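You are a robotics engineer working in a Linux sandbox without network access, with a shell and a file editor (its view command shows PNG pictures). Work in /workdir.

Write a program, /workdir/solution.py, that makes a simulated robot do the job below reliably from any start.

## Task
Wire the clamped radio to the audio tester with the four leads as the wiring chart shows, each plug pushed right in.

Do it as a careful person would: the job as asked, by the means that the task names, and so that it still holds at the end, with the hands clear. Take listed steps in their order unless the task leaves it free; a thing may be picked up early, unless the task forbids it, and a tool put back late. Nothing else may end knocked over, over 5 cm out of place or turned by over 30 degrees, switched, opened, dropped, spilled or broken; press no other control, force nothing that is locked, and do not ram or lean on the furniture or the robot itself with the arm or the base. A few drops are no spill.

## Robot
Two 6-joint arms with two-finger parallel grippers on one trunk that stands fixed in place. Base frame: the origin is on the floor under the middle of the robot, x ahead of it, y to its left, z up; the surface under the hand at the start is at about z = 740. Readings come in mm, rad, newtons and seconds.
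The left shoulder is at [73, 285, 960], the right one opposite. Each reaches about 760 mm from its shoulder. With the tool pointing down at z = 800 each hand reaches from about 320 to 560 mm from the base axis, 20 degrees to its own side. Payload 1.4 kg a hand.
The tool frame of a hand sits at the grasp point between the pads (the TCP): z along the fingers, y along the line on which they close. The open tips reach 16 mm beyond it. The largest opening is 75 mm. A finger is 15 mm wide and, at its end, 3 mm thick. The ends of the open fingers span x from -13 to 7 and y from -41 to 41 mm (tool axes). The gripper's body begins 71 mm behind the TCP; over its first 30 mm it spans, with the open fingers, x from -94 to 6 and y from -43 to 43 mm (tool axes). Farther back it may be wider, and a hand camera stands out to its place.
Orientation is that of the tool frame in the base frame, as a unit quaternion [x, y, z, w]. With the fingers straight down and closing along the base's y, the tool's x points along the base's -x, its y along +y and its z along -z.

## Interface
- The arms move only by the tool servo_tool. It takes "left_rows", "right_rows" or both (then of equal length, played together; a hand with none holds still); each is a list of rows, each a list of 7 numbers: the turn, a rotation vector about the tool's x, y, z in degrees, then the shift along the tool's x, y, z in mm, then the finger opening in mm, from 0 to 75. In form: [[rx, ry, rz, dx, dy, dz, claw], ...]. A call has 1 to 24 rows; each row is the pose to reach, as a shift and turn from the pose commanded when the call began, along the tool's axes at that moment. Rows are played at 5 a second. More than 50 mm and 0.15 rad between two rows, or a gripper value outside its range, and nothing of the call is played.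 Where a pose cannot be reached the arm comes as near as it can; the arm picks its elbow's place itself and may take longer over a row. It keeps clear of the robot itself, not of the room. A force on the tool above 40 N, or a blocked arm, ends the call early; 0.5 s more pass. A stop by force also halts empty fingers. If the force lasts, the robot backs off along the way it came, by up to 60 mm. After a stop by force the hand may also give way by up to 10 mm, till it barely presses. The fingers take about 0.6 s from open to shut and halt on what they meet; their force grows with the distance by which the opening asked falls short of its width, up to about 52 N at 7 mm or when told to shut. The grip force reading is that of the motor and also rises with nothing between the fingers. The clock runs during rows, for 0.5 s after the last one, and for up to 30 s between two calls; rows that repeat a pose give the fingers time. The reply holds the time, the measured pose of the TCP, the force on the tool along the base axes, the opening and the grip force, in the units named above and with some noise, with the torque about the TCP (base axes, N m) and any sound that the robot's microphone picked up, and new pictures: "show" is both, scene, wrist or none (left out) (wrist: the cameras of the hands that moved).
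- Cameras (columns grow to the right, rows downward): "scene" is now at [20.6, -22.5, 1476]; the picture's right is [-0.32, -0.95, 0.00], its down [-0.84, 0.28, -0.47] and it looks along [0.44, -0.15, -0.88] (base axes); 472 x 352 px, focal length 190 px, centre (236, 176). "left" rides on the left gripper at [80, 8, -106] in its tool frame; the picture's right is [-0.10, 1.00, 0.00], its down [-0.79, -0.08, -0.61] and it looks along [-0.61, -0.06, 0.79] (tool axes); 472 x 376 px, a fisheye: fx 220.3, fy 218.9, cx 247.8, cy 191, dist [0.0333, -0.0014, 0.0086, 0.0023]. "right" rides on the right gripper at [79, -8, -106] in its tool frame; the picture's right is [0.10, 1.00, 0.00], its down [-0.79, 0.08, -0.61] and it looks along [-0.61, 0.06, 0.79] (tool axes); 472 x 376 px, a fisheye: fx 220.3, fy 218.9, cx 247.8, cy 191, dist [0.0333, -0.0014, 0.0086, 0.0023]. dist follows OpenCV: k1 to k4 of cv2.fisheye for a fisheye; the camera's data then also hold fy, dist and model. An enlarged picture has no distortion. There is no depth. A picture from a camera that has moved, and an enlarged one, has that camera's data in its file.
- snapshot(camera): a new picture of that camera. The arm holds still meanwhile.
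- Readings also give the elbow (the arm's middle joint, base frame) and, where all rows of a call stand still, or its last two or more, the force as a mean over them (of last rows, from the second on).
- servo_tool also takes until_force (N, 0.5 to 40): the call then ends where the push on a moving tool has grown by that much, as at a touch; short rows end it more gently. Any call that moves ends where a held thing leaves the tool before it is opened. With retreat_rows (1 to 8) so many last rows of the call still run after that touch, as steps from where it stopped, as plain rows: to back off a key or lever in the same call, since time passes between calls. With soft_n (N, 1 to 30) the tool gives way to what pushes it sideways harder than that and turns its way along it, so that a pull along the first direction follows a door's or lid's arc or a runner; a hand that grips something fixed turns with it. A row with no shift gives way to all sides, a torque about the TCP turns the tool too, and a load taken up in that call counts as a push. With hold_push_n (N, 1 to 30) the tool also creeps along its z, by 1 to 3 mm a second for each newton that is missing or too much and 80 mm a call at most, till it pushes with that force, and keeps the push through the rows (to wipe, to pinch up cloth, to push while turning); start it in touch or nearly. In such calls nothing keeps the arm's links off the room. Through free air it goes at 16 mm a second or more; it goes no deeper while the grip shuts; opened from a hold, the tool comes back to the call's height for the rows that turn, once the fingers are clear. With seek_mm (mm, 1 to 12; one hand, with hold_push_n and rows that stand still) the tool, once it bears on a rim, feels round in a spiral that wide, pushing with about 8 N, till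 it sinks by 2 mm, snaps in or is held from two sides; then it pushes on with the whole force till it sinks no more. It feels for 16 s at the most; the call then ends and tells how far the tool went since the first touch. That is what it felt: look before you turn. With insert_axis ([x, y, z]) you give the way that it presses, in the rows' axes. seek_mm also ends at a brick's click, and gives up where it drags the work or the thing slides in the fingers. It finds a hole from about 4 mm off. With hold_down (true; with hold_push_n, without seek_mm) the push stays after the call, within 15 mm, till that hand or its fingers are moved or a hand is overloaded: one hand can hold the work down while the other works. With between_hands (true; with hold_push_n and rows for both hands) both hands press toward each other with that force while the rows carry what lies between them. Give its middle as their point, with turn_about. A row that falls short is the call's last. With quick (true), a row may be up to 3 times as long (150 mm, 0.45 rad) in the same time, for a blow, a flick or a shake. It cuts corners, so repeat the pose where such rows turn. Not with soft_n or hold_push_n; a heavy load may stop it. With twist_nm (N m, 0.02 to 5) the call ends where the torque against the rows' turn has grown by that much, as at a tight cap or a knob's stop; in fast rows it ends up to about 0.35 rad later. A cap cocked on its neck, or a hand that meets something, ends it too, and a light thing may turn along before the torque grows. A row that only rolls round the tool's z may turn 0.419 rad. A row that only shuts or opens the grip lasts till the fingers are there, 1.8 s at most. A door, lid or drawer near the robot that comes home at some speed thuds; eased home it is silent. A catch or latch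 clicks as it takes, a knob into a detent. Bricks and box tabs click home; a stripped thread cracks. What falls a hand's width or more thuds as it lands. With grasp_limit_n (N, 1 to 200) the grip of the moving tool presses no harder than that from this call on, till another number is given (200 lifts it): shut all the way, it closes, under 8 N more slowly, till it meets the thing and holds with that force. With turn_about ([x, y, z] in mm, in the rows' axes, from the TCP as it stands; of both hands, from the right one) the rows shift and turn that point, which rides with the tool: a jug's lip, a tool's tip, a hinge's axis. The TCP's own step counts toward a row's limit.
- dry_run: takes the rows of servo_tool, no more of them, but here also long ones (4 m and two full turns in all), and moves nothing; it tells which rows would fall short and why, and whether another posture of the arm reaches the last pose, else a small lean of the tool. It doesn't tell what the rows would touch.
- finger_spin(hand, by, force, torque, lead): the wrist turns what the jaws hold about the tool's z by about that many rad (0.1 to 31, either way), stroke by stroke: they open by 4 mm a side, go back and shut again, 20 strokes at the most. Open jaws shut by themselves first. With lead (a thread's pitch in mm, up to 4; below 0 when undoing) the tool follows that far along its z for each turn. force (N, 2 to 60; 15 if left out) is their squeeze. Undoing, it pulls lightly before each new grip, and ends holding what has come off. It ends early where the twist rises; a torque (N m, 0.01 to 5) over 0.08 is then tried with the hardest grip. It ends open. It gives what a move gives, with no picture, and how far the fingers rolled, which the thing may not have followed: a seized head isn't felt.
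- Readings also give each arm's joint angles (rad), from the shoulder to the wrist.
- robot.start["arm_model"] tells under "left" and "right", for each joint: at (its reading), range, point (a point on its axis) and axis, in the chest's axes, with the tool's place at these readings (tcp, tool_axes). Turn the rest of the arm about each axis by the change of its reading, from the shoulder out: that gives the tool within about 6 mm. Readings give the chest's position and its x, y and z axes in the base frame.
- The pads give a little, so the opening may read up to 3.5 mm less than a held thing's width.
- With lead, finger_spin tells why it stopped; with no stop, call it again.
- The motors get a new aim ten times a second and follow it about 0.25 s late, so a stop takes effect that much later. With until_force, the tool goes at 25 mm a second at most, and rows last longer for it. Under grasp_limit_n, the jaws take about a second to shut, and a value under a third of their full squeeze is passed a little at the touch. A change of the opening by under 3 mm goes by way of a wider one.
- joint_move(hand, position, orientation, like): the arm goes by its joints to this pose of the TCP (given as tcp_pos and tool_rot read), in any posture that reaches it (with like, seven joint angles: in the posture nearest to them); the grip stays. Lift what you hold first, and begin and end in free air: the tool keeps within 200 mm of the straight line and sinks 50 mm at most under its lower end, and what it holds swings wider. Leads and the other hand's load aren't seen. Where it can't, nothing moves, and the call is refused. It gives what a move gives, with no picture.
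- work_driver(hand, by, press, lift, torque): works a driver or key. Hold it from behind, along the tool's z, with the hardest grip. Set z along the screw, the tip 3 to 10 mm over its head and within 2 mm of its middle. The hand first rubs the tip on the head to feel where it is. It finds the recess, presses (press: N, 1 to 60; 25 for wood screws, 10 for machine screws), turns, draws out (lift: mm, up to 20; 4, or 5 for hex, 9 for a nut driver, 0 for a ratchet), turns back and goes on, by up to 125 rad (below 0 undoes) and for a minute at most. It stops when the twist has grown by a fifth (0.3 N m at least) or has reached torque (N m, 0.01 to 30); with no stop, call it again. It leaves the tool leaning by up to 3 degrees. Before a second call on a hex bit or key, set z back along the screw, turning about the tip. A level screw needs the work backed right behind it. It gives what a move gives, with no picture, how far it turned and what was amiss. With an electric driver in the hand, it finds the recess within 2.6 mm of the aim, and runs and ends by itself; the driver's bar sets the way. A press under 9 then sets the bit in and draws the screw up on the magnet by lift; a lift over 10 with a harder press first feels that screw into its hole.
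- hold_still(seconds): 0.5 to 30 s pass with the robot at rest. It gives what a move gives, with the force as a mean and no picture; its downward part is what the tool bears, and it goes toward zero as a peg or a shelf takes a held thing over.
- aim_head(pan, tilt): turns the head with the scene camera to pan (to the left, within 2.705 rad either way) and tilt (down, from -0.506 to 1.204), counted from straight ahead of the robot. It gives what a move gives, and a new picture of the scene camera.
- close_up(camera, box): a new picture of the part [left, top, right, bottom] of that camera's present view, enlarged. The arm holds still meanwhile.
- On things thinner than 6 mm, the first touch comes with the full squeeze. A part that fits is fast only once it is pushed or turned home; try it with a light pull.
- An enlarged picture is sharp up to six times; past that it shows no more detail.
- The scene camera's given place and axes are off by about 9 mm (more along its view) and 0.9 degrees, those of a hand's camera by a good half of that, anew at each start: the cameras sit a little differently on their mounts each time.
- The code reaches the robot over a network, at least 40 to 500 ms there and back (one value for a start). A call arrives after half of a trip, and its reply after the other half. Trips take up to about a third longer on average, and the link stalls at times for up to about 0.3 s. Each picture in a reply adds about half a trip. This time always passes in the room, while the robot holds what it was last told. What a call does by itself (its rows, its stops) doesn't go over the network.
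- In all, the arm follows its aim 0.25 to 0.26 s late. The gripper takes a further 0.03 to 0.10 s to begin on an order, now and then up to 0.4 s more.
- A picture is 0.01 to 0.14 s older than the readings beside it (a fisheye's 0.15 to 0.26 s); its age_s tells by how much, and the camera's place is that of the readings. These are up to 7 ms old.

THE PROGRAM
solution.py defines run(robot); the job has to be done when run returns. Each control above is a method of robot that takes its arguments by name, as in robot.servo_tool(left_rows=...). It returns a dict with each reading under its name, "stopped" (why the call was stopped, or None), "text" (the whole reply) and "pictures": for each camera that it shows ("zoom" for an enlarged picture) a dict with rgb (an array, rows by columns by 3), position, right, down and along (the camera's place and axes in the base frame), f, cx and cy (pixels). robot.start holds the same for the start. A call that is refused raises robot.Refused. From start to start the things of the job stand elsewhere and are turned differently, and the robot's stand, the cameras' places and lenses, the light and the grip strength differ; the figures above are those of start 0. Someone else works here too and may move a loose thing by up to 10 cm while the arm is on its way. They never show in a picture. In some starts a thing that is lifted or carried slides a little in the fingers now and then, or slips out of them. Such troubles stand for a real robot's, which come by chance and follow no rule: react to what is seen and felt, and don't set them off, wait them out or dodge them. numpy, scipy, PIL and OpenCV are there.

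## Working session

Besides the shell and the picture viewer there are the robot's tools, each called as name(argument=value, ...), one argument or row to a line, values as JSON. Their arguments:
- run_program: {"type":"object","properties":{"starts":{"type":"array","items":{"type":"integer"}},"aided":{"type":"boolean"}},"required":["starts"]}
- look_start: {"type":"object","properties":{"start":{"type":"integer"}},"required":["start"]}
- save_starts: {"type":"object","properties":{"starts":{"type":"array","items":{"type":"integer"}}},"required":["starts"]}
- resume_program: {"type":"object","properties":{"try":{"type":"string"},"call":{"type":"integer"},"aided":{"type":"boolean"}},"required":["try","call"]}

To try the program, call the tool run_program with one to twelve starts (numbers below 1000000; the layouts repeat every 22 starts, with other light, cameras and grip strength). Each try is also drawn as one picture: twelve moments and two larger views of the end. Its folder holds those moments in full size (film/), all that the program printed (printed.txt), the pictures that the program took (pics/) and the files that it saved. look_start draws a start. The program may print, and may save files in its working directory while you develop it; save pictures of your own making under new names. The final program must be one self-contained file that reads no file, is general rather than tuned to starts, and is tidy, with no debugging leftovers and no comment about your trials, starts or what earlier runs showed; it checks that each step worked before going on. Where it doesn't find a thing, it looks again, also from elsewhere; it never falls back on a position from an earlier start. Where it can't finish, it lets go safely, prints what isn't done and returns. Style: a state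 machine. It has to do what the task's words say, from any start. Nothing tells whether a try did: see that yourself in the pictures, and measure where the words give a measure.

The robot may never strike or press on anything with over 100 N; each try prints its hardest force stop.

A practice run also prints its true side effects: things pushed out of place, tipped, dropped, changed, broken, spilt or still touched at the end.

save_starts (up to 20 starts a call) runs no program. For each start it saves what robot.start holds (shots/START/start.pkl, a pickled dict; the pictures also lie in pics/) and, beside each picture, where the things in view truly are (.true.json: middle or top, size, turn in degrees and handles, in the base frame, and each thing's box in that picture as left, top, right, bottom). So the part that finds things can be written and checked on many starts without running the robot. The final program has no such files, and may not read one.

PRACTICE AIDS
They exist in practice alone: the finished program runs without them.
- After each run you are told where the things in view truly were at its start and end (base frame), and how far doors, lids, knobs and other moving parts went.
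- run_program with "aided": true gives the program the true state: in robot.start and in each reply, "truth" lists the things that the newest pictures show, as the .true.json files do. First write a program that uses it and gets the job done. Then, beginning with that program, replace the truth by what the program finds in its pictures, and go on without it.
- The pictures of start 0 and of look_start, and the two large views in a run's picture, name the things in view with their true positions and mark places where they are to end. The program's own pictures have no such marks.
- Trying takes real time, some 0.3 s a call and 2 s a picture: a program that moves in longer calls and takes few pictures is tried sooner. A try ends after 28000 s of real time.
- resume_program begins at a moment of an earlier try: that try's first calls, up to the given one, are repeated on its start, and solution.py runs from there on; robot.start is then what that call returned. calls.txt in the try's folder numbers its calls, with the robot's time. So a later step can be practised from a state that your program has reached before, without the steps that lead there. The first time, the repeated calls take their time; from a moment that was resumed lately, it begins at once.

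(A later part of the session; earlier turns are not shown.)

run_program(
  starts=[320,322,323,324,325,326,327,328,329,330,331,333],
  aided=true,
)

```text
start 320: the program ran to its end; ended at 615 s after 410 calls; force stops 0; side effects: none; picture: runs/031_start320/film.png
truly, at the start (base frame, mm): black lead middle [402.0, 15.0, 742.0]; black plug middle [546.0, 121.0, 747.0], turned -63.0 degrees; black plug middle [572.0, 67.0, 747.0], turned -63.0 degrees; red lead middle [369.0, -277.0, 743.0]; red plug middle [308.0, -30.0, 747.0], turned 14.0 degrees; red plug middle [430.0, -524.0, 747.0], turned -166.0 degrees; yellow lead middle [483.0, -291.0, 744.0]; yellow plug middle [472.0, -75.0, 747.0], turned 1.0 degrees; yellow plug middle [482.0, -507.0, 747.0], turned 180.0 degrees; white lead middle [475.0, -372.0, 743.0]; white plug middle [434.0, -205.0, 747.0], turned 13.0 degrees; white plug middle [518.0, -538.0, 747.0], turned -163.0 degrees; top tool cabinet drawer middle [607.0, 600.0, 872.0], slid to 0.0 (shut 0.0, open 375.0); second tool cabinet drawer middle [607.0, 600.0, 779.0], slid to 0.0 (shut 0.0, open 375.0)
truly, at the end (base frame, mm): black lead middle [374.0, -254.0, 758.0]; black plug middle [497.0, -423.0, 786.0], turned -90.0 degrees; black plug middle [497.0, -89.0, 786.0], turned -90.0 degrees; red lead middle [390.0, -208.0, 757.0]; red plug middle [486.0, -47.0, 785.0], turned -90.0 degrees; red plug middle [486.0, -339.0, 785.0], turned -90.0 degrees; yellow lead middle [391.0, -291.0, 761.0]; yellow plug middle [489.0, -173.0, 786.0], turned 90.0 degrees; yellow plug middle [489.0, -381.0, 785.0], turned 90.0 degrees; white lead middle [407.0, -211.0, 763.0]; white plug middle [489.0, -131.0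, 786.0], turned -90.0 degrees; white plug middle [489.0, -297.0, 786.0], turned -90.0 degrees
truly, parts that move: top tool cabinet drawer slides from 0 (shut) to 375 (open) mm: 0 at the start, 0 to 0 on the way, 0 at the end; second tool cabinet drawer slides from 0 (shut) to 375 (open) mm: 0 at the start, 0 to 0 on the way, 0 at the end
BACK_OFF: the plug does not go in

start 322: the program ran to its end; ended at 756 s after 493 calls; force stops 0; side effects: none; picture: runs/031_start322/film.png
truly, at the start (base frame, mm): black lead middle [537.0, 188.0, 742.0]; black plug middle [681.0, 160.0, 747.0], turned -83.0 degrees; red lead middle [290.0, -167.0, 743.0]; red plug middle [271.0, 86.0, 747.0], turned 4.0 degrees; red plug middle [308.0, -419.0, 747.0], turned -175.0 degrees; yellow lead middle [319.0, -56.0, 743.0]; yellow plug middle [364.0, 155.0, 747.0], turned -13.0 degrees; yellow plug middle [268.0, -265.0, 747.0], turned 169.0 degrees; white lead middle [416.0, -22.0, 743.0]; white plug middle [414.0, 150.0, 747.0], turned 1.0 degrees; white plug middle [418.0, -194.0, 747.0], turned -179.0 degrees; top tool cabinet drawer middle [557.0, 750.0, 872.0], slid to 0.0 (shut 0.0, open 375.0); wiring chart middle [703.0, -184.0, 913.0], turned -96.0 degrees
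truly, at the end (base frame, mm): black lead middle [353.0, -106.0, 778.0]; black plug middle [447.0, 61.0, 786.0], turned -90.0 degrees; black plug middle [447.0, -273.0, 786.0], turned -90.0 degrees; red lead middle [337.0, -60.0, 760.0]; red plug middle [436.0, 103.0, 785.0], turned -90.0 degrees; red plug middle [437.0, -189.0, 786.0], turned -90.0 degrees; yellow lead middle [336.0, -117.0, 760.0]; yellow plug middle [439.0, -23.0, 786.0], turned -90.0 degrees; yellow plug middle [439.0, -231.0, 786.0], turned -90.0 degrees; white lead middle [355.0, -61.0, 765.0]; white plug middle [439.0, 19.0, 786.0], turned -90.0 degrees; white plug middle [439.0, -147.0, 786.0], turned -90.0 degrees
truly, parts that move: top tool cabinet drawer slides from 0 (shut) to 375 (open) mm: 0 at the start, 0 to 0 on the way, 0 at the end

start 323: the program ran to its end; ended at 539 s after 310 calls; force stops 0; side effects: none; picture: runs/031_start323/film.png
truly, at the start (base frame, mm): black lead middle [453.0, 332.0, 725.0]; black plug middle [621.0, 282.0, 748.0], turned -117.0 degrees; black plug middle [593.0, 228.0, 747.0], turned -117.0 degrees; red lead middle [397.0, -93.0, 743.0]; red plug middle [390.0, 161.0, 747.0], turned 2.0 degrees; red plug middle [405.0, -348.0, 747.0], turned -178.0 degrees; yellow lead middle [271.0, -192.0, 743.0]; yellow plug middle [314.0, 21.0, 747.0], turned -11.0 degrees; yellow plug middle [228.0, -405.0, 747.0], turned 169.0 degrees; white lead middle [319.0, -128.0, 743.0]; white plug middle [358.0, 39.0, 747.0], turned -17.0 degrees; white plug middle [302.0, -299.0, 747.0], turned 180.0 degrees; top tool cabinet drawer middle [557.0, 750.0, 872.0], slid to 0.0 (shut 0.0, open 375.0); wiring chart middle [697.0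, -206.0, 913.0], turned -103.0 degrees
truly, at the end (base frame, mm): black lead middle [325.0, -104.0, 763.0]; black plug middle [447.0, 61.0, 786.0], turned -90.0 degrees; black plug middle [447.0, -273.0, 786.0], turned -122.0 degrees; red lead middle [334.0, -34.0, 758.0]; red plug middle [437.0, 103.0, 785.0], turned -90.0 degrees; red plug middle [436.0, -189.0, 785.0], turned -90.0 degrees; yellow lead middle [336.0, -129.0, 759.0]; yellow plug middle [439.0, -23.0, 786.0], turned -90.0 degrees; yellow plug middle [439.0, -231.0, 786.0], turned -90.0 degrees; white lead middle [355.0, -61.0, 765.0]; white plug middle [439.0, 19.0, 786.0], turned -90.0 degrees; white plug middle [439.0, -147.0, 786.0], turned -90.0 degrees
truly, parts that move: top tool cabinet drawer slides from 0 (shut) to 375 (open) mm: 0 at the start, 0 to 0 on the way, 0 at the end

start 324: the program ran to its end; ended at 574 s after 331 calls; force stops 0; side effects: none; picture: runs/031_start324/film.png
truly, at the start (base frame, mm): black lead middle [500.0, 170.0, 742.0]; black plug middle [676.0, 146.0, 747.0], turned -107.0 degrees; black plug middle [658.0, 89.0, 747.0], turned -107.0 degrees; red lead middle [355.0, -212.0, 743.0]; red plug middle [349.0, 33.0, 747.0], turned 22.0 degrees; red plug middle [324.0, -463.0, 747.0], turned -177.0 degrees; yellow lead middle [382.0, -253.0, 744.0]; yellow plug middle [306.0, -55.0, 747.0], turned 20.0 degrees; yellow plug middle [405.0, -459.0, 747.0], turned -174.0 degrees; white lead middle [455.0, -296.0, 743.0]; white plug middle [427.0, -127.0, 747.0], turned 9.0 degrees; white plug middle [483.0, -466.0, 747.0], turned -171.0 degrees
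truly, at the end (base frame, mm): black lead middle [371.0, -203.0, 761.0]; black plug middle [497.0, -373.0, 786.0], turned -90.0 degrees; black plug middle [497.0, -39.0, 786.0], turned -90.0 degrees; red lead middle [374.0, -139.0, 758.0]; red plug middle [487.0, 3.0, 786.0], turned -90.0 degrees; red plug middle [487.0, -289.0, 785.0], turned -90.0 degrees; yellow lead middle [386.0, -221.0, 760.0]; yellow plug middle [489.0, -123.0, 785.0], turned -90.0 degrees; yellow plug middle [489.0, -331.0, 786.0], turned -90.0 degrees; white lead middle [405.0, -162.0, 764.0]; white plug middle [489.0, -81.0, 786.0], turned -90.0 degrees; white plug middle [489.0, -247.0, 785.0], turned -90.0 degrees

start 325: the program ran to its end; ended at 615 s after 371 calls; force stops 0; side effects: none; picture: runs/031_start325/film.png
truly, at the start (base frame, mm): black lead middle [440.0, 272.0, 732.0]; black plug middle [604.0, 206.0, 747.0], turned -122.0 degrees; black plug middle [572.0, 155.0, 747.0], turned -122.0 degrees; red lead middle [379.0, -131.0, 743.0]; red plug middle [388.0, 122.0, 747.0], turned 0.0 degrees; red plug middle [374.0, -385.0, 747.0], turned 177.0 degrees; yellow lead middle [380.0, -103.0, 743.0]; yellow plug middle [343.0, 110.0, 747.0], turned 9.0 degrees; yellow plug middle [416.0, -316.0, 747.0], turned -171.0 degrees; white lead middle [363.0, -212.0, 744.0]; white plug middle [396.0, -44.0, 748.0], turned -14.0 degrees; white plug middle [339.0, -382.0, 747.0], turned 171.0 degrees; top tool cabinet drawer middle [557.0, 700.0, 872.0], slid to 0.0 (shut 0.0, open 375.0); wiring chart middle [722.0, -73.0, 913.0], turned -85.0 degrees; second tool cabinet drawer middle [557.0, 700.0, 779.0], slid to 0.0 (shut 0.0, open 375.0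)
truly, at the end (base frame, mm): black lead middle [330.0, -158.0, 762.0]; black plug middle [447.0, 11.0, 786.0], turned -90.0 degrees; black plug middle [447.0, -323.0, 786.0], turned -90.0 degrees; red lead middle [341.0, -116.0, 754.0]; red plug middle [436.0, 53.0, 785.0], turned -90.0 degrees; red plug middle [436.0, -239.0, 785.0], turned -91.0 degrees; yellow lead middle [351.0, -153.0, 758.0]; yellow plug middle [439.0, -73.0, 786.0], turned -90.0 degrees; yellow plug middle [439.0, -281.0, 786.0], turned -90.0 degrees; white lead middle [355.0, -112.0, 764.0]; white plug middle [439.0, -31.0, 786.0], turned -90.0 degrees; white plug middle [439.0, -197.0, 786.0], turned -90.0 degrees
truly, parts that move: top tool cabinet drawer slides from 0 (shut) to 375 (open) mm: 0 at the start, 0 to 0 on the way, 0 at the end; second tool cabinet drawer slides from 0 (shut) to 375 (open) mm: 0 at the start, 0 to 0 on the way, 0 at the end
GRASP: the fingers do not get down to the plug

start 326: the program ran to its end; ended at 575 s after 305 calls; force stops 0; side effects: none; picture: runs/031_start326/film.png
truly, at the start (base frame, mm): black lead middle [312.0, 15.0, 742.0]; black plug middle [480.0, 74.0, 747.0], turned -80.0 degrees; black plug middle [490.0, 15.0, 747.0], turned -80.0 degrees; red lead middle [298.0, -233.0, 743.0]; red plug middle [282.0, 21.0, 747.0], turned 4.0 degrees; red plug middle [314.0, -488.0, 747.0], turned -176.0 degrees; yellow lead middle [386.0, -280.0, 743.0]; yellow plug middle [373.0, -63.0, 747.0], turned 4.0 degrees; yellow plug middle [400.0, -497.0, 747.0], turned -176.0 degrees; white lead middle [438.0, -232.0, 743.0]; white plug middle [413.0, -61.0, 747.0], turned 8.0 degrees; white plug middle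 [463.0, -402.0, 747.0], turned -172.0 degrees; top tool cabinet drawer middle [607.0, 600.0, 872.0], slid to 0.0 (shut 0.0, open 375.0); second tool cabinet drawer middle [607.0, 600.0, 779.0], slid to 0.0 (shut 0.0, open 375.0)
truly, at the end (base frame, mm): black lead middle [379.0, -257.0, 764.0]; black plug middle [497.0, -89.0, 786.0], turned -90.0 degrees; black plug middle [497.0, -423.0, 786.0], turned -90.0 degrees; red lead middle [374.0, -192.0, 758.0]; red plug middle [486.0, -47.0, 785.0], turned -90.0 degrees; red plug middle [487.0, -339.0, 785.0], turned -90.0 degrees; yellow lead middle [385.0, -274.0, 759.0]; yellow plug middle [488.0, -173.0, 786.0], turned -90.0 degrees; yellow plug middle [489.0, -381.0, 786.0], turned -90.0 degrees; white lead middle [405.0, -210.0, 765.0]; white plug middle [489.0, -131.0, 785.0], turned -90.0 degrees; white plug middle [489.0, -297.0, 786.0], turned -90.0 degrees
truly, parts that move: top tool cabinet drawer slides from 0 (shut) to 375 (open) mm: 0 at the start, 0 to 0 on the way, 0 at the end; second tool cabinet drawer slides from 0 (shut) to 375 (open) mm: 0 at the start, 0 to 0 on the way, 0 at the end

start 327: the program ran to its end; ended at 1359 s after 662 calls; force stops 5, the hardest at 49 N; side effects: none; picture: runs/031_start327/film.png
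truly, at the start (base frame, mm): black lead middle [342.0, 251.0, 739.0]; black plug middle [511.0, 197.0, 747.0], turned -117.0 degrees; black plug middle [484.0, 144.0, 747.0], turned -117.0 degrees; red lead middle [467.0, -223.0, 743.0]; red plug middle [479.0, 31.0, 747.0], turned -3.0 degrees; red plug middle [455.0, -478.0, 747.0], turned 177.0 degrees; yellow lead middle [355.0, -125.0, 743.0]; yellow plug middle [320.0, 90.0, 747.0], turned 9.0 degrees; yellow plug middle [390.0, -339.0, 747.0], turned -171.0 degrees; white lead middle [402.0, -263.0, 743.0]; white plug middle [400.0, -91.0, 747.0], turned 1.0 degrees; white plug middle [403.0, -435.0, 747.0], turned -179.0 degrees; top tool cabinet drawer middle [607.0, 700.0, 872.0], slid to 0.0 (shut 0.0, open 375.0)
truly, at the end (base frame, mm): black lead middle [383.0, -164.0, 768.0]; black plug middle [497.0, -323.0, 786.0], turned 90.0 degrees; black plug middle [496.0, 11.0, 786.0], turned -90.0 degrees; red lead middle [381.0, -82.0, 755.0]; red plug middle [486.0, 52.0, 786.0], turned -87.0 degrees; red plug middle [486.0, -239.0, 785.0], turned -90.0 degrees; yellow lead middle [385.0, -172.0, 760.0]; yellow plug middle [489.0, -73.0, 785.0], turned -90.0 degrees; yellow plug middle [489.0, -281.0, 786.0], turned -90.0 degrees; white lead middle [406.0, -116.0, 762.0]; white plug middle [489.0, -31.0, 785.0], turned -89.0 degrees; white plug middle [489.0, -197.0, 786.0], turned -90.0 degrees
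truly, parts that move: top tool cabinet drawer slides from 0 (shut) to 375 (open) mm: 0 at the start, 0 to 0 on the way, 0 at the end
BACK_OFF: the plug does not go in
RELAY: stopped in row 6 (left hand): the arm was blocked; the commanded pose is now the measured one
CARRY: stopped in row 7 (right hand): the force on the tool passed its limit at 44 N (the readings are from after the stop); the commanded pose is now the measured one
CARRY: stopped in row 7 (right hand): the force on the tool passed its limit at 44 N (the readings are from after the stop); the commanded pose is now the measured one
CARRY: stopped in row 8 (right hand): the force on the tool passed its limit at 49 N (the readings are from after the stop); the commanded pose is now the measured one
APPROACH: the plug is not seen from close by
GRASP: stopped in row 2 (left hand): the force on the tool passed its limit at 40 N (the readings are from after the stop); the commanded pose is now the measured one
RELAY: stopped in row 3 (left hand): the arm was blocked; the commanded pose is now the measured one
CARRY: stopped in row 8 (right hand): the force on the tool passed its limit at 47 N (the readings are from after the stop); the commanded pose is now the measured one

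start 328: the program ran to its end; ended at 800 s after 405 calls; force stops 0; side effects: none; picture: runs/031_start328/film.png
truly, at the start (base frame, mm): black lead middle [366.0, 297.0, 741.0]; black plug middle [535.0, 240.0, 747.0], turned -118.0 degrees; black plug middle [506.0, 187.0, 747.0], turned -118.0 degrees; red lead middle [422.0, -190.0, 744.0]; red plug middle [470.0, 56.0, 747.0], turned -5.0 degrees; red plug middle [381.0, -439.0, 747.0], turned 169.0 degrees; yellow lead middle [400.0, -134.0, 743.0]; yellow plug middle [380.0, 82.0, 747.0], turned 5.0 degrees; yellow plug middle [419.0, -350.0, 748.0], turned -175.0 degrees; white lead middle [438.0, -74.0, 743.0]; white plug middle [431.0, 95.0, 747.0], turned -5.0 degrees; white plug middle [449.0, -244.0, 747.0], turned 176.0 degrees
truly, at the end (base frame, mm): black lead middle [375.0, -111.0, 760.0]; black plug middle [497.0, -273.0, 786.0], turned -90.0 degrees; black plug middle [497.0, 61.0, 786.0], turned -90.0 degrees; red lead middle [390.0, -64.0, 755.0]; red plug middle [486.0, 103.0, 785.0], turned -90.0 degrees; red plug middle [486.0, -189.0, 785.0], turned -90.0 degrees; yellow lead middle [386.0, -122.0, 759.0]; yellow plug middle [489.0, -23.0, 786.0], turned -90.0 degrees; yellow plug middle [489.0, -231.0, 786.0], turned -90.0 degrees; white lead middle [407.0, -61.0, 762.0]; white plug middle [489.0, 19.0, 786.0], turned -90.0 degrees; white plug middle [489.0, -147.0, 786.0], turned -90.0 degrees

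start 329: the program ran to its end; ended at 1077 s after 559 calls; force stops 0; side effects: none; picture: runs/031_start329/film.png
truly, at the start (base frame, mm): black lead middle [463.0, 184.0, 742.0]; black plug middle [638.0, 151.0, 747.0], turned -110.0 degrees; black plug middle [617.0, 95.0, 747.0], turned -110.0 degrees; red lead middle [338.0, -186.0, 743.0]; red plug middle [334.0, 68.0, 747.0], turned 1.0 degrees; red plug middle [341.0, -441.0, 747.0], turned -179.0 degrees; yellow lead middle [381.0, -212.0, 743.0]; yellow plug middle [366.0, 4.0, 747.0], turned 4.0 degrees; yellow plug middle [395.0, -429.0, 747.0], turned -176.0 degrees; white lead middle [460.0, -259.0, 743.0]; white plug middle [447.0, -88.0, 747.0], turned 4.0 degrees; white plug middle [473.0, -431.0, 747.0], turned -176.0 degrees
truly, at the end (base frame, mm): black lead middle [407.0, -231.0, 772.0]; black plug middle [497.0, -373.0, 786.0], turned -90.0 degrees; black plug middle [497.0, -39.0, 786.0], turned -90.0 degrees; red lead middle [374.0, -140.0, 758.0]; red plug middle [487.0, 3.0, 786.0], turned -90.0 degrees; red plug middle [486.0, -289.0, 785.0], turned -90.0 degrees; yellow lead middle [386.0, -222.0, 759.0]; yellow plug middle [489.0, -123.0, 786.0], turned -90.0 degrees; yellow plug middle [489.0, -331.0, 786.0], turned -90.0 degrees; white lead middle [406.0, -162.0, 762.0]; white plug middle [489.0, -81.0, 786.0], turned -90.0 degrees; white plug middle [489.0, -247.0, 786.0], turned -90.0 degrees
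GRASP: the fingers do not get down to the plug
BACK_OFF: the plug does not go in
GRASP: the fingers did not shut on the plug alone
GRASP: the fingers did not shut on the plug alone
GRASP: the fingers did not shut on the plug alone

start 330: the program ran to its end; ended at 1087 s after 604 calls; force stops 1, the hardest at 40 N; side effects: none; picture: runs/031_start330/film.png
truly, at the start (base frame, mm): black lead middle [378.0, 121.0, 742.0]; black plug middle [531.0, 155.0, 747.0], turned -63.0 degrees; black plug middle [558.0, 101.0, 747.0], turned -63.0 degrees; red lead middle [271.0, -294.0, 743.0]; red plug middle [245.0, -41.0, 747.0], turned 6.0 degrees; red plug middle [296.0, -548.0, 747.0], turned -175.0 degrees; yellow lead middle [312.0, -227.0, 743.0]; yellow plug middle [330.0, -17.0, 747.0], turned -20.0 degrees; yellow plug middle [317.0, -441.0, 747.0], turned 178.0 degrees; white lead middle [298.0, -240.0, 745.0]; white plug middle [364.0, -83.0, 747.0], turned -12.0 degrees; white plug middle [256.0, -405.0, 747.0], turned 179.0 degrees; top tool cabinet drawer middle [557.0, 650.0, 872.0], slid to 0.0 (shut 0.0, open 375.0); second tool cabinet drawer middle [557.0, 650.0, 779.0], slid to 0.0 (shut 0.0, open 375.0); wiring chart middle [758.0, -291.0, 913.0], turned -102.0 degrees
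truly, at the end (base frame, mm): black lead middle [329.0, -199.0, 768.0]; black plug middle [447.0, -39.0, 786.0], turned -90.0 degrees; black plug middle [447.0, -373.0, 786.0], turned 93.0 degrees; red lead middle [324.0, -140.0, 758.0]; red plug middle [437.0, 3.0, 786.0], turned -90.0 degrees; red plug middle [436.0, -289.0, 785.0], turned -90.0 degrees; yellow lead middle [335.0, -221.0, 760.0]; yellow plug middle [439.0, -123.0, 786.0], turned -90.0 degrees; yellow plug middle [439.0, -331.0, 786.0], turned -90.0 degrees; white lead middle [357.0, -160.0, 762.0]; white plug middle [439.0, -81.0, 786.0], turned -90.0 degrees; white plug middle [439.0, -247.0, 786.0], turned -90.0 degrees
truly, parts that move: top tool cabinet drawer slides from 0 (shut) to 375 (open) mm: 0 at the start, 0 to 0 on the way, 0 at the end; second tool cabinet drawer slides from 0 (shut) to 375 (open) mm: 0 at the start, 0 to 0 on the way, 0 at the end
APPROACH: stopped in row 2 (right hand): the force on the tool passed its limit at 40 N (the readings are from after the stop); the commanded pose is now the measured one
BACK_OFF: the plug does not go in
BACK_OFF: the plug does not go in

start 331: the program ran to its end; ended at 588 s after 405 calls; force stops 0; side effects: none; picture: runs/031_start331/film.png
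truly, at the start (base frame, mm): black lead middle [288.0, 316.0, 736.0]; black plug middle [457.0, 263.0, 747.0], turned -117.0 degrees; black plug middle [430.0, 210.0, 747.0], turned -117.0 degrees; red lead middle [314.0, -145.0, 743.0]; red plug middle [280.0, 108.0, 747.0], turned 8.0 degrees; red plug middle [348.0, -397.0, 747.0], turned -172.0 degrees; yellow lead middle [342.0, -91.0, 743.0]; yellow plug middle [327.0, 125.0, 747.0], turned 2.0 degrees; yellow plug middle [349.0, -307.0, 747.0], turned 176.0 degrees; white lead middle [405.0, -38.0, 743.0]; white plug middle [402.0, 134.0, 747.0], turned 1.0 degrees; white plug middle [407.0, -210.0, 747.0], turned -179.0 degrees
truly, at the end (base frame, mm): black lead middle [331.0, -110.0, 763.0]; black plug middle [447.0, 61.0, 786.0], turned -90.0 degrees; black plug middle [447.0, -273.0, 786.0], turned -90.0 degrees; red lead middle [327.0, -47.0, 756.0]; red plug middle [437.0, 103.0, 785.0], turned -90.0 degrees; red plug middle [436.0, -189.0, 785.0], turned -90.0 degrees; yellow lead middle [336.0, -119.0, 759.0]; yellow plug middle [439.0, -23.0, 786.0], turned -90.0 degrees; yellow plug middle [439.0, -231.0, 786.0], turned -90.0 degrees; white lead middle [356.0, -59.0, 764.0]; white plug middle [439.0, 19.0, 785.0], turned -90.0 degrees; white plug middle [439.0, -147.0, 786.0], turned -90.0 degrees
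BACK_OFF: the plug does not go in

start 333: the program ran to its end; ended at 657 s after 434 calls; force stops 0; side effects: none; picture: runs/031_start333/film.png
truly, at the start (base frame, mm): black lead middle [527.0, 297.0, 740.0]; black plug middle [695.0, 237.0, 747.0], turned -119.0 degrees; black plug middle [666.0, 185.0, 747.0], turned -119.0 degrees; red lead middle [414.0, -85.0, 743.0]; red plug middle [397.0, 166.0, 747.0], turned 2.0 degrees; red plug middle [419.0, -335.0, 747.0], turned 176.0 degrees; yellow lead middle [412.0, -199.0, 744.0]; yellow plug middle [432.0, 15.0, 747.0], turned 2.0 degrees; yellow plug middle [395.0, -415.0, 747.0], turned 175.0 degrees; white lead middle [376.0, -115.0, 743.0]; white plug middle [379.0, 57.0, 747.0], turned -1.0 degrees; white plug middle [373.0, -287.0, 747.0], turned 179.0 degrees; top tool cabinet drawer middle [557.0, 750.0, 872.0], slid to 0.0 (shut 0.0, open 375.0)
truly, at the end (base frame, mm): black lead middle [322.0, -101.0, 769.0]; black plug middle [447.0, 61.0, 786.0], turned -90.0 degrees; black plug middle [447.0, -273.0, 786.0], turned 90.0 degrees; red lead middle [334.0, -35.0, 757.0]; red plug middle [436.0, 103.0, 786.0], turned -90.0 degrees; red plug middle [436.0, -189.0, 785.0], turned -90.0 degrees; yellow lead middle [342.0, -146.0, 759.0]; yellow plug middle [439.0, -23.0, 786.0], turned -90.0 degrees; yellow plug middle [439.0, -231.0, 786.0], turned -90.0 degrees; white lead middle [357.0, -68.0, 762.0]; white plug middle [439.0, 19.0, 786.0], turned -90.0 degrees; white plug middle [439.0, -147.0, 786.0], turned -90.0 degrees
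truly, parts that move: top tool cabinet drawer slides from 0 (shut) to 375 (open) mm: 0 at the start, 0 to 0 on the way, 0 at the end
```

```bash
cd /workdir; bash dev/brief.sh 031_start327 | head -150
```

```text
== 031_start327
23.5 [4] tug red right [ 458.5 -170.1] by [ -19.1 -108.3] |~ shut 3.3 5.6
74.0 [6] red right -> radio lean 35 roll -7 at [445.5 -81.1] 78 |bbb~ h...E.P*~.~. OK
148.6 [17] red right -> tester lean 25 roll 0 at [ 420.  -373.6] -78 |bbb h...E.P*.. OK
213.9 [28] white right -> radio lean 25 roll 0 at [402.  -93.1] 90 |bbb h~...E.P*.. OK
281.4 [39] white right -> tester lean 25 roll 0 at [ 402.  -288.1] -66 |~bb~b h....E.P*.. OK
353.3 [51] yellow right -> tester lean 25 roll 0 at [ 387.  -330.1] -78 |bbb h...E.P*.. OK
416.0 [62] yellow right -> radio lean 35 roll 0 at [327.   65.9] 90 |bbb h...E.P*.. OK
480.1 [73] black left -> radio lean 35 roll 0 at [475.5 139.4] -30 |bbb h....E.< h....E.< h~...E.< !!back_off the plug does not go in
582.7 [95] black left -> radio lean 35 roll 0 at [372.   65.9] -12 |bb~b h....E.< h....E.< h....E.P..*.. OK
695.0 [121] black left -> tester RELAY lean 35 roll 14 spot [395.  -20.6] 0 at [477.  217.4] -42 |bbb laid [stop] !!relay stopped in row 6 (left hand): the arm was blocked
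745.3 [125] black right -> tester lean 30 roll 7 at [375.  164.9] 0 |bbbb [stop] !!carry stopped in row 7 (right hand): the force on the t
795.3 [130] tug black left [316.1 182.5] by [ -26.  -147.7] |~ shut 3.3 2.8
836.0 [132] black right -> tester lean 20 roll 0 at [298.5 128.9] 156 |b~bb [stop] !!carry stopped in row 7 (right hand): the force on the t
892.6 [136] black right -> tester lean 20 roll 14 at [384.  137.9] -42 |bbb [stop] !!carry stopped in row 8 (right hand): the force on the t
944.5 [140] tug black left [337.9 159.1] by [-35.  -60.6] | shut 5.1 14.2
980.4 [142] black right -> tester lean 20 roll 0 at [333.  113.9] -42 |~B !!approach the plug is not seen from close by
1009.4 [144] black left -> tester RELAY lean 35 roll 0 spot [395.  -20.6] 34 at [333.  113.9] -42 |bbbb shut 17.2 8.8 [stop] !!grasp stopped in row 2 (left hand): the force on the to
1050.3 [149] tug black left [308.5 151.2] by [ -26.  -147.7] | shut 3.3 2.7
1087.8 [151] black left -> tester RELAY lean 20 roll -21 spot [395.  -20.6] 34 at [301.5 106.4] -42 |b replanned (array([0., 0.]), True) ~BB shut 17.2 9.4 gap 15.4 laid
1151.1 [155] black left -> tester RELAY lean 0 roll 0 spot [329.   54.4] 34 at [312.  146.9] 18 |bbbb shut 16.7 11.1 laid [stop] !!relay stopped in row 3 (left hand): the arm was blocked
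1202.6 [160] black right -> tester lean 35 roll 0 at [363.  187.4] 36 |bbB shut 16.9 7.1 [stop] !!carry stopped in row 8 (right hand): the force on the t
1251.1 [164] tug black left [371.8  63.5] by [  19.1 -108.3] | shut 2.2 49.6
1288.1 [166] black right -> tester lean 35 roll 0 at [348.   53.9] 66 |bbb h....E.P*.. OK y1.0 w1.0 r1.0 b1.0 y1.0 w1.0 r1.0 b1.0
1353.7 END seated 8 rounds 33 calls 662 pics 250 real 2201 cpu 327
```

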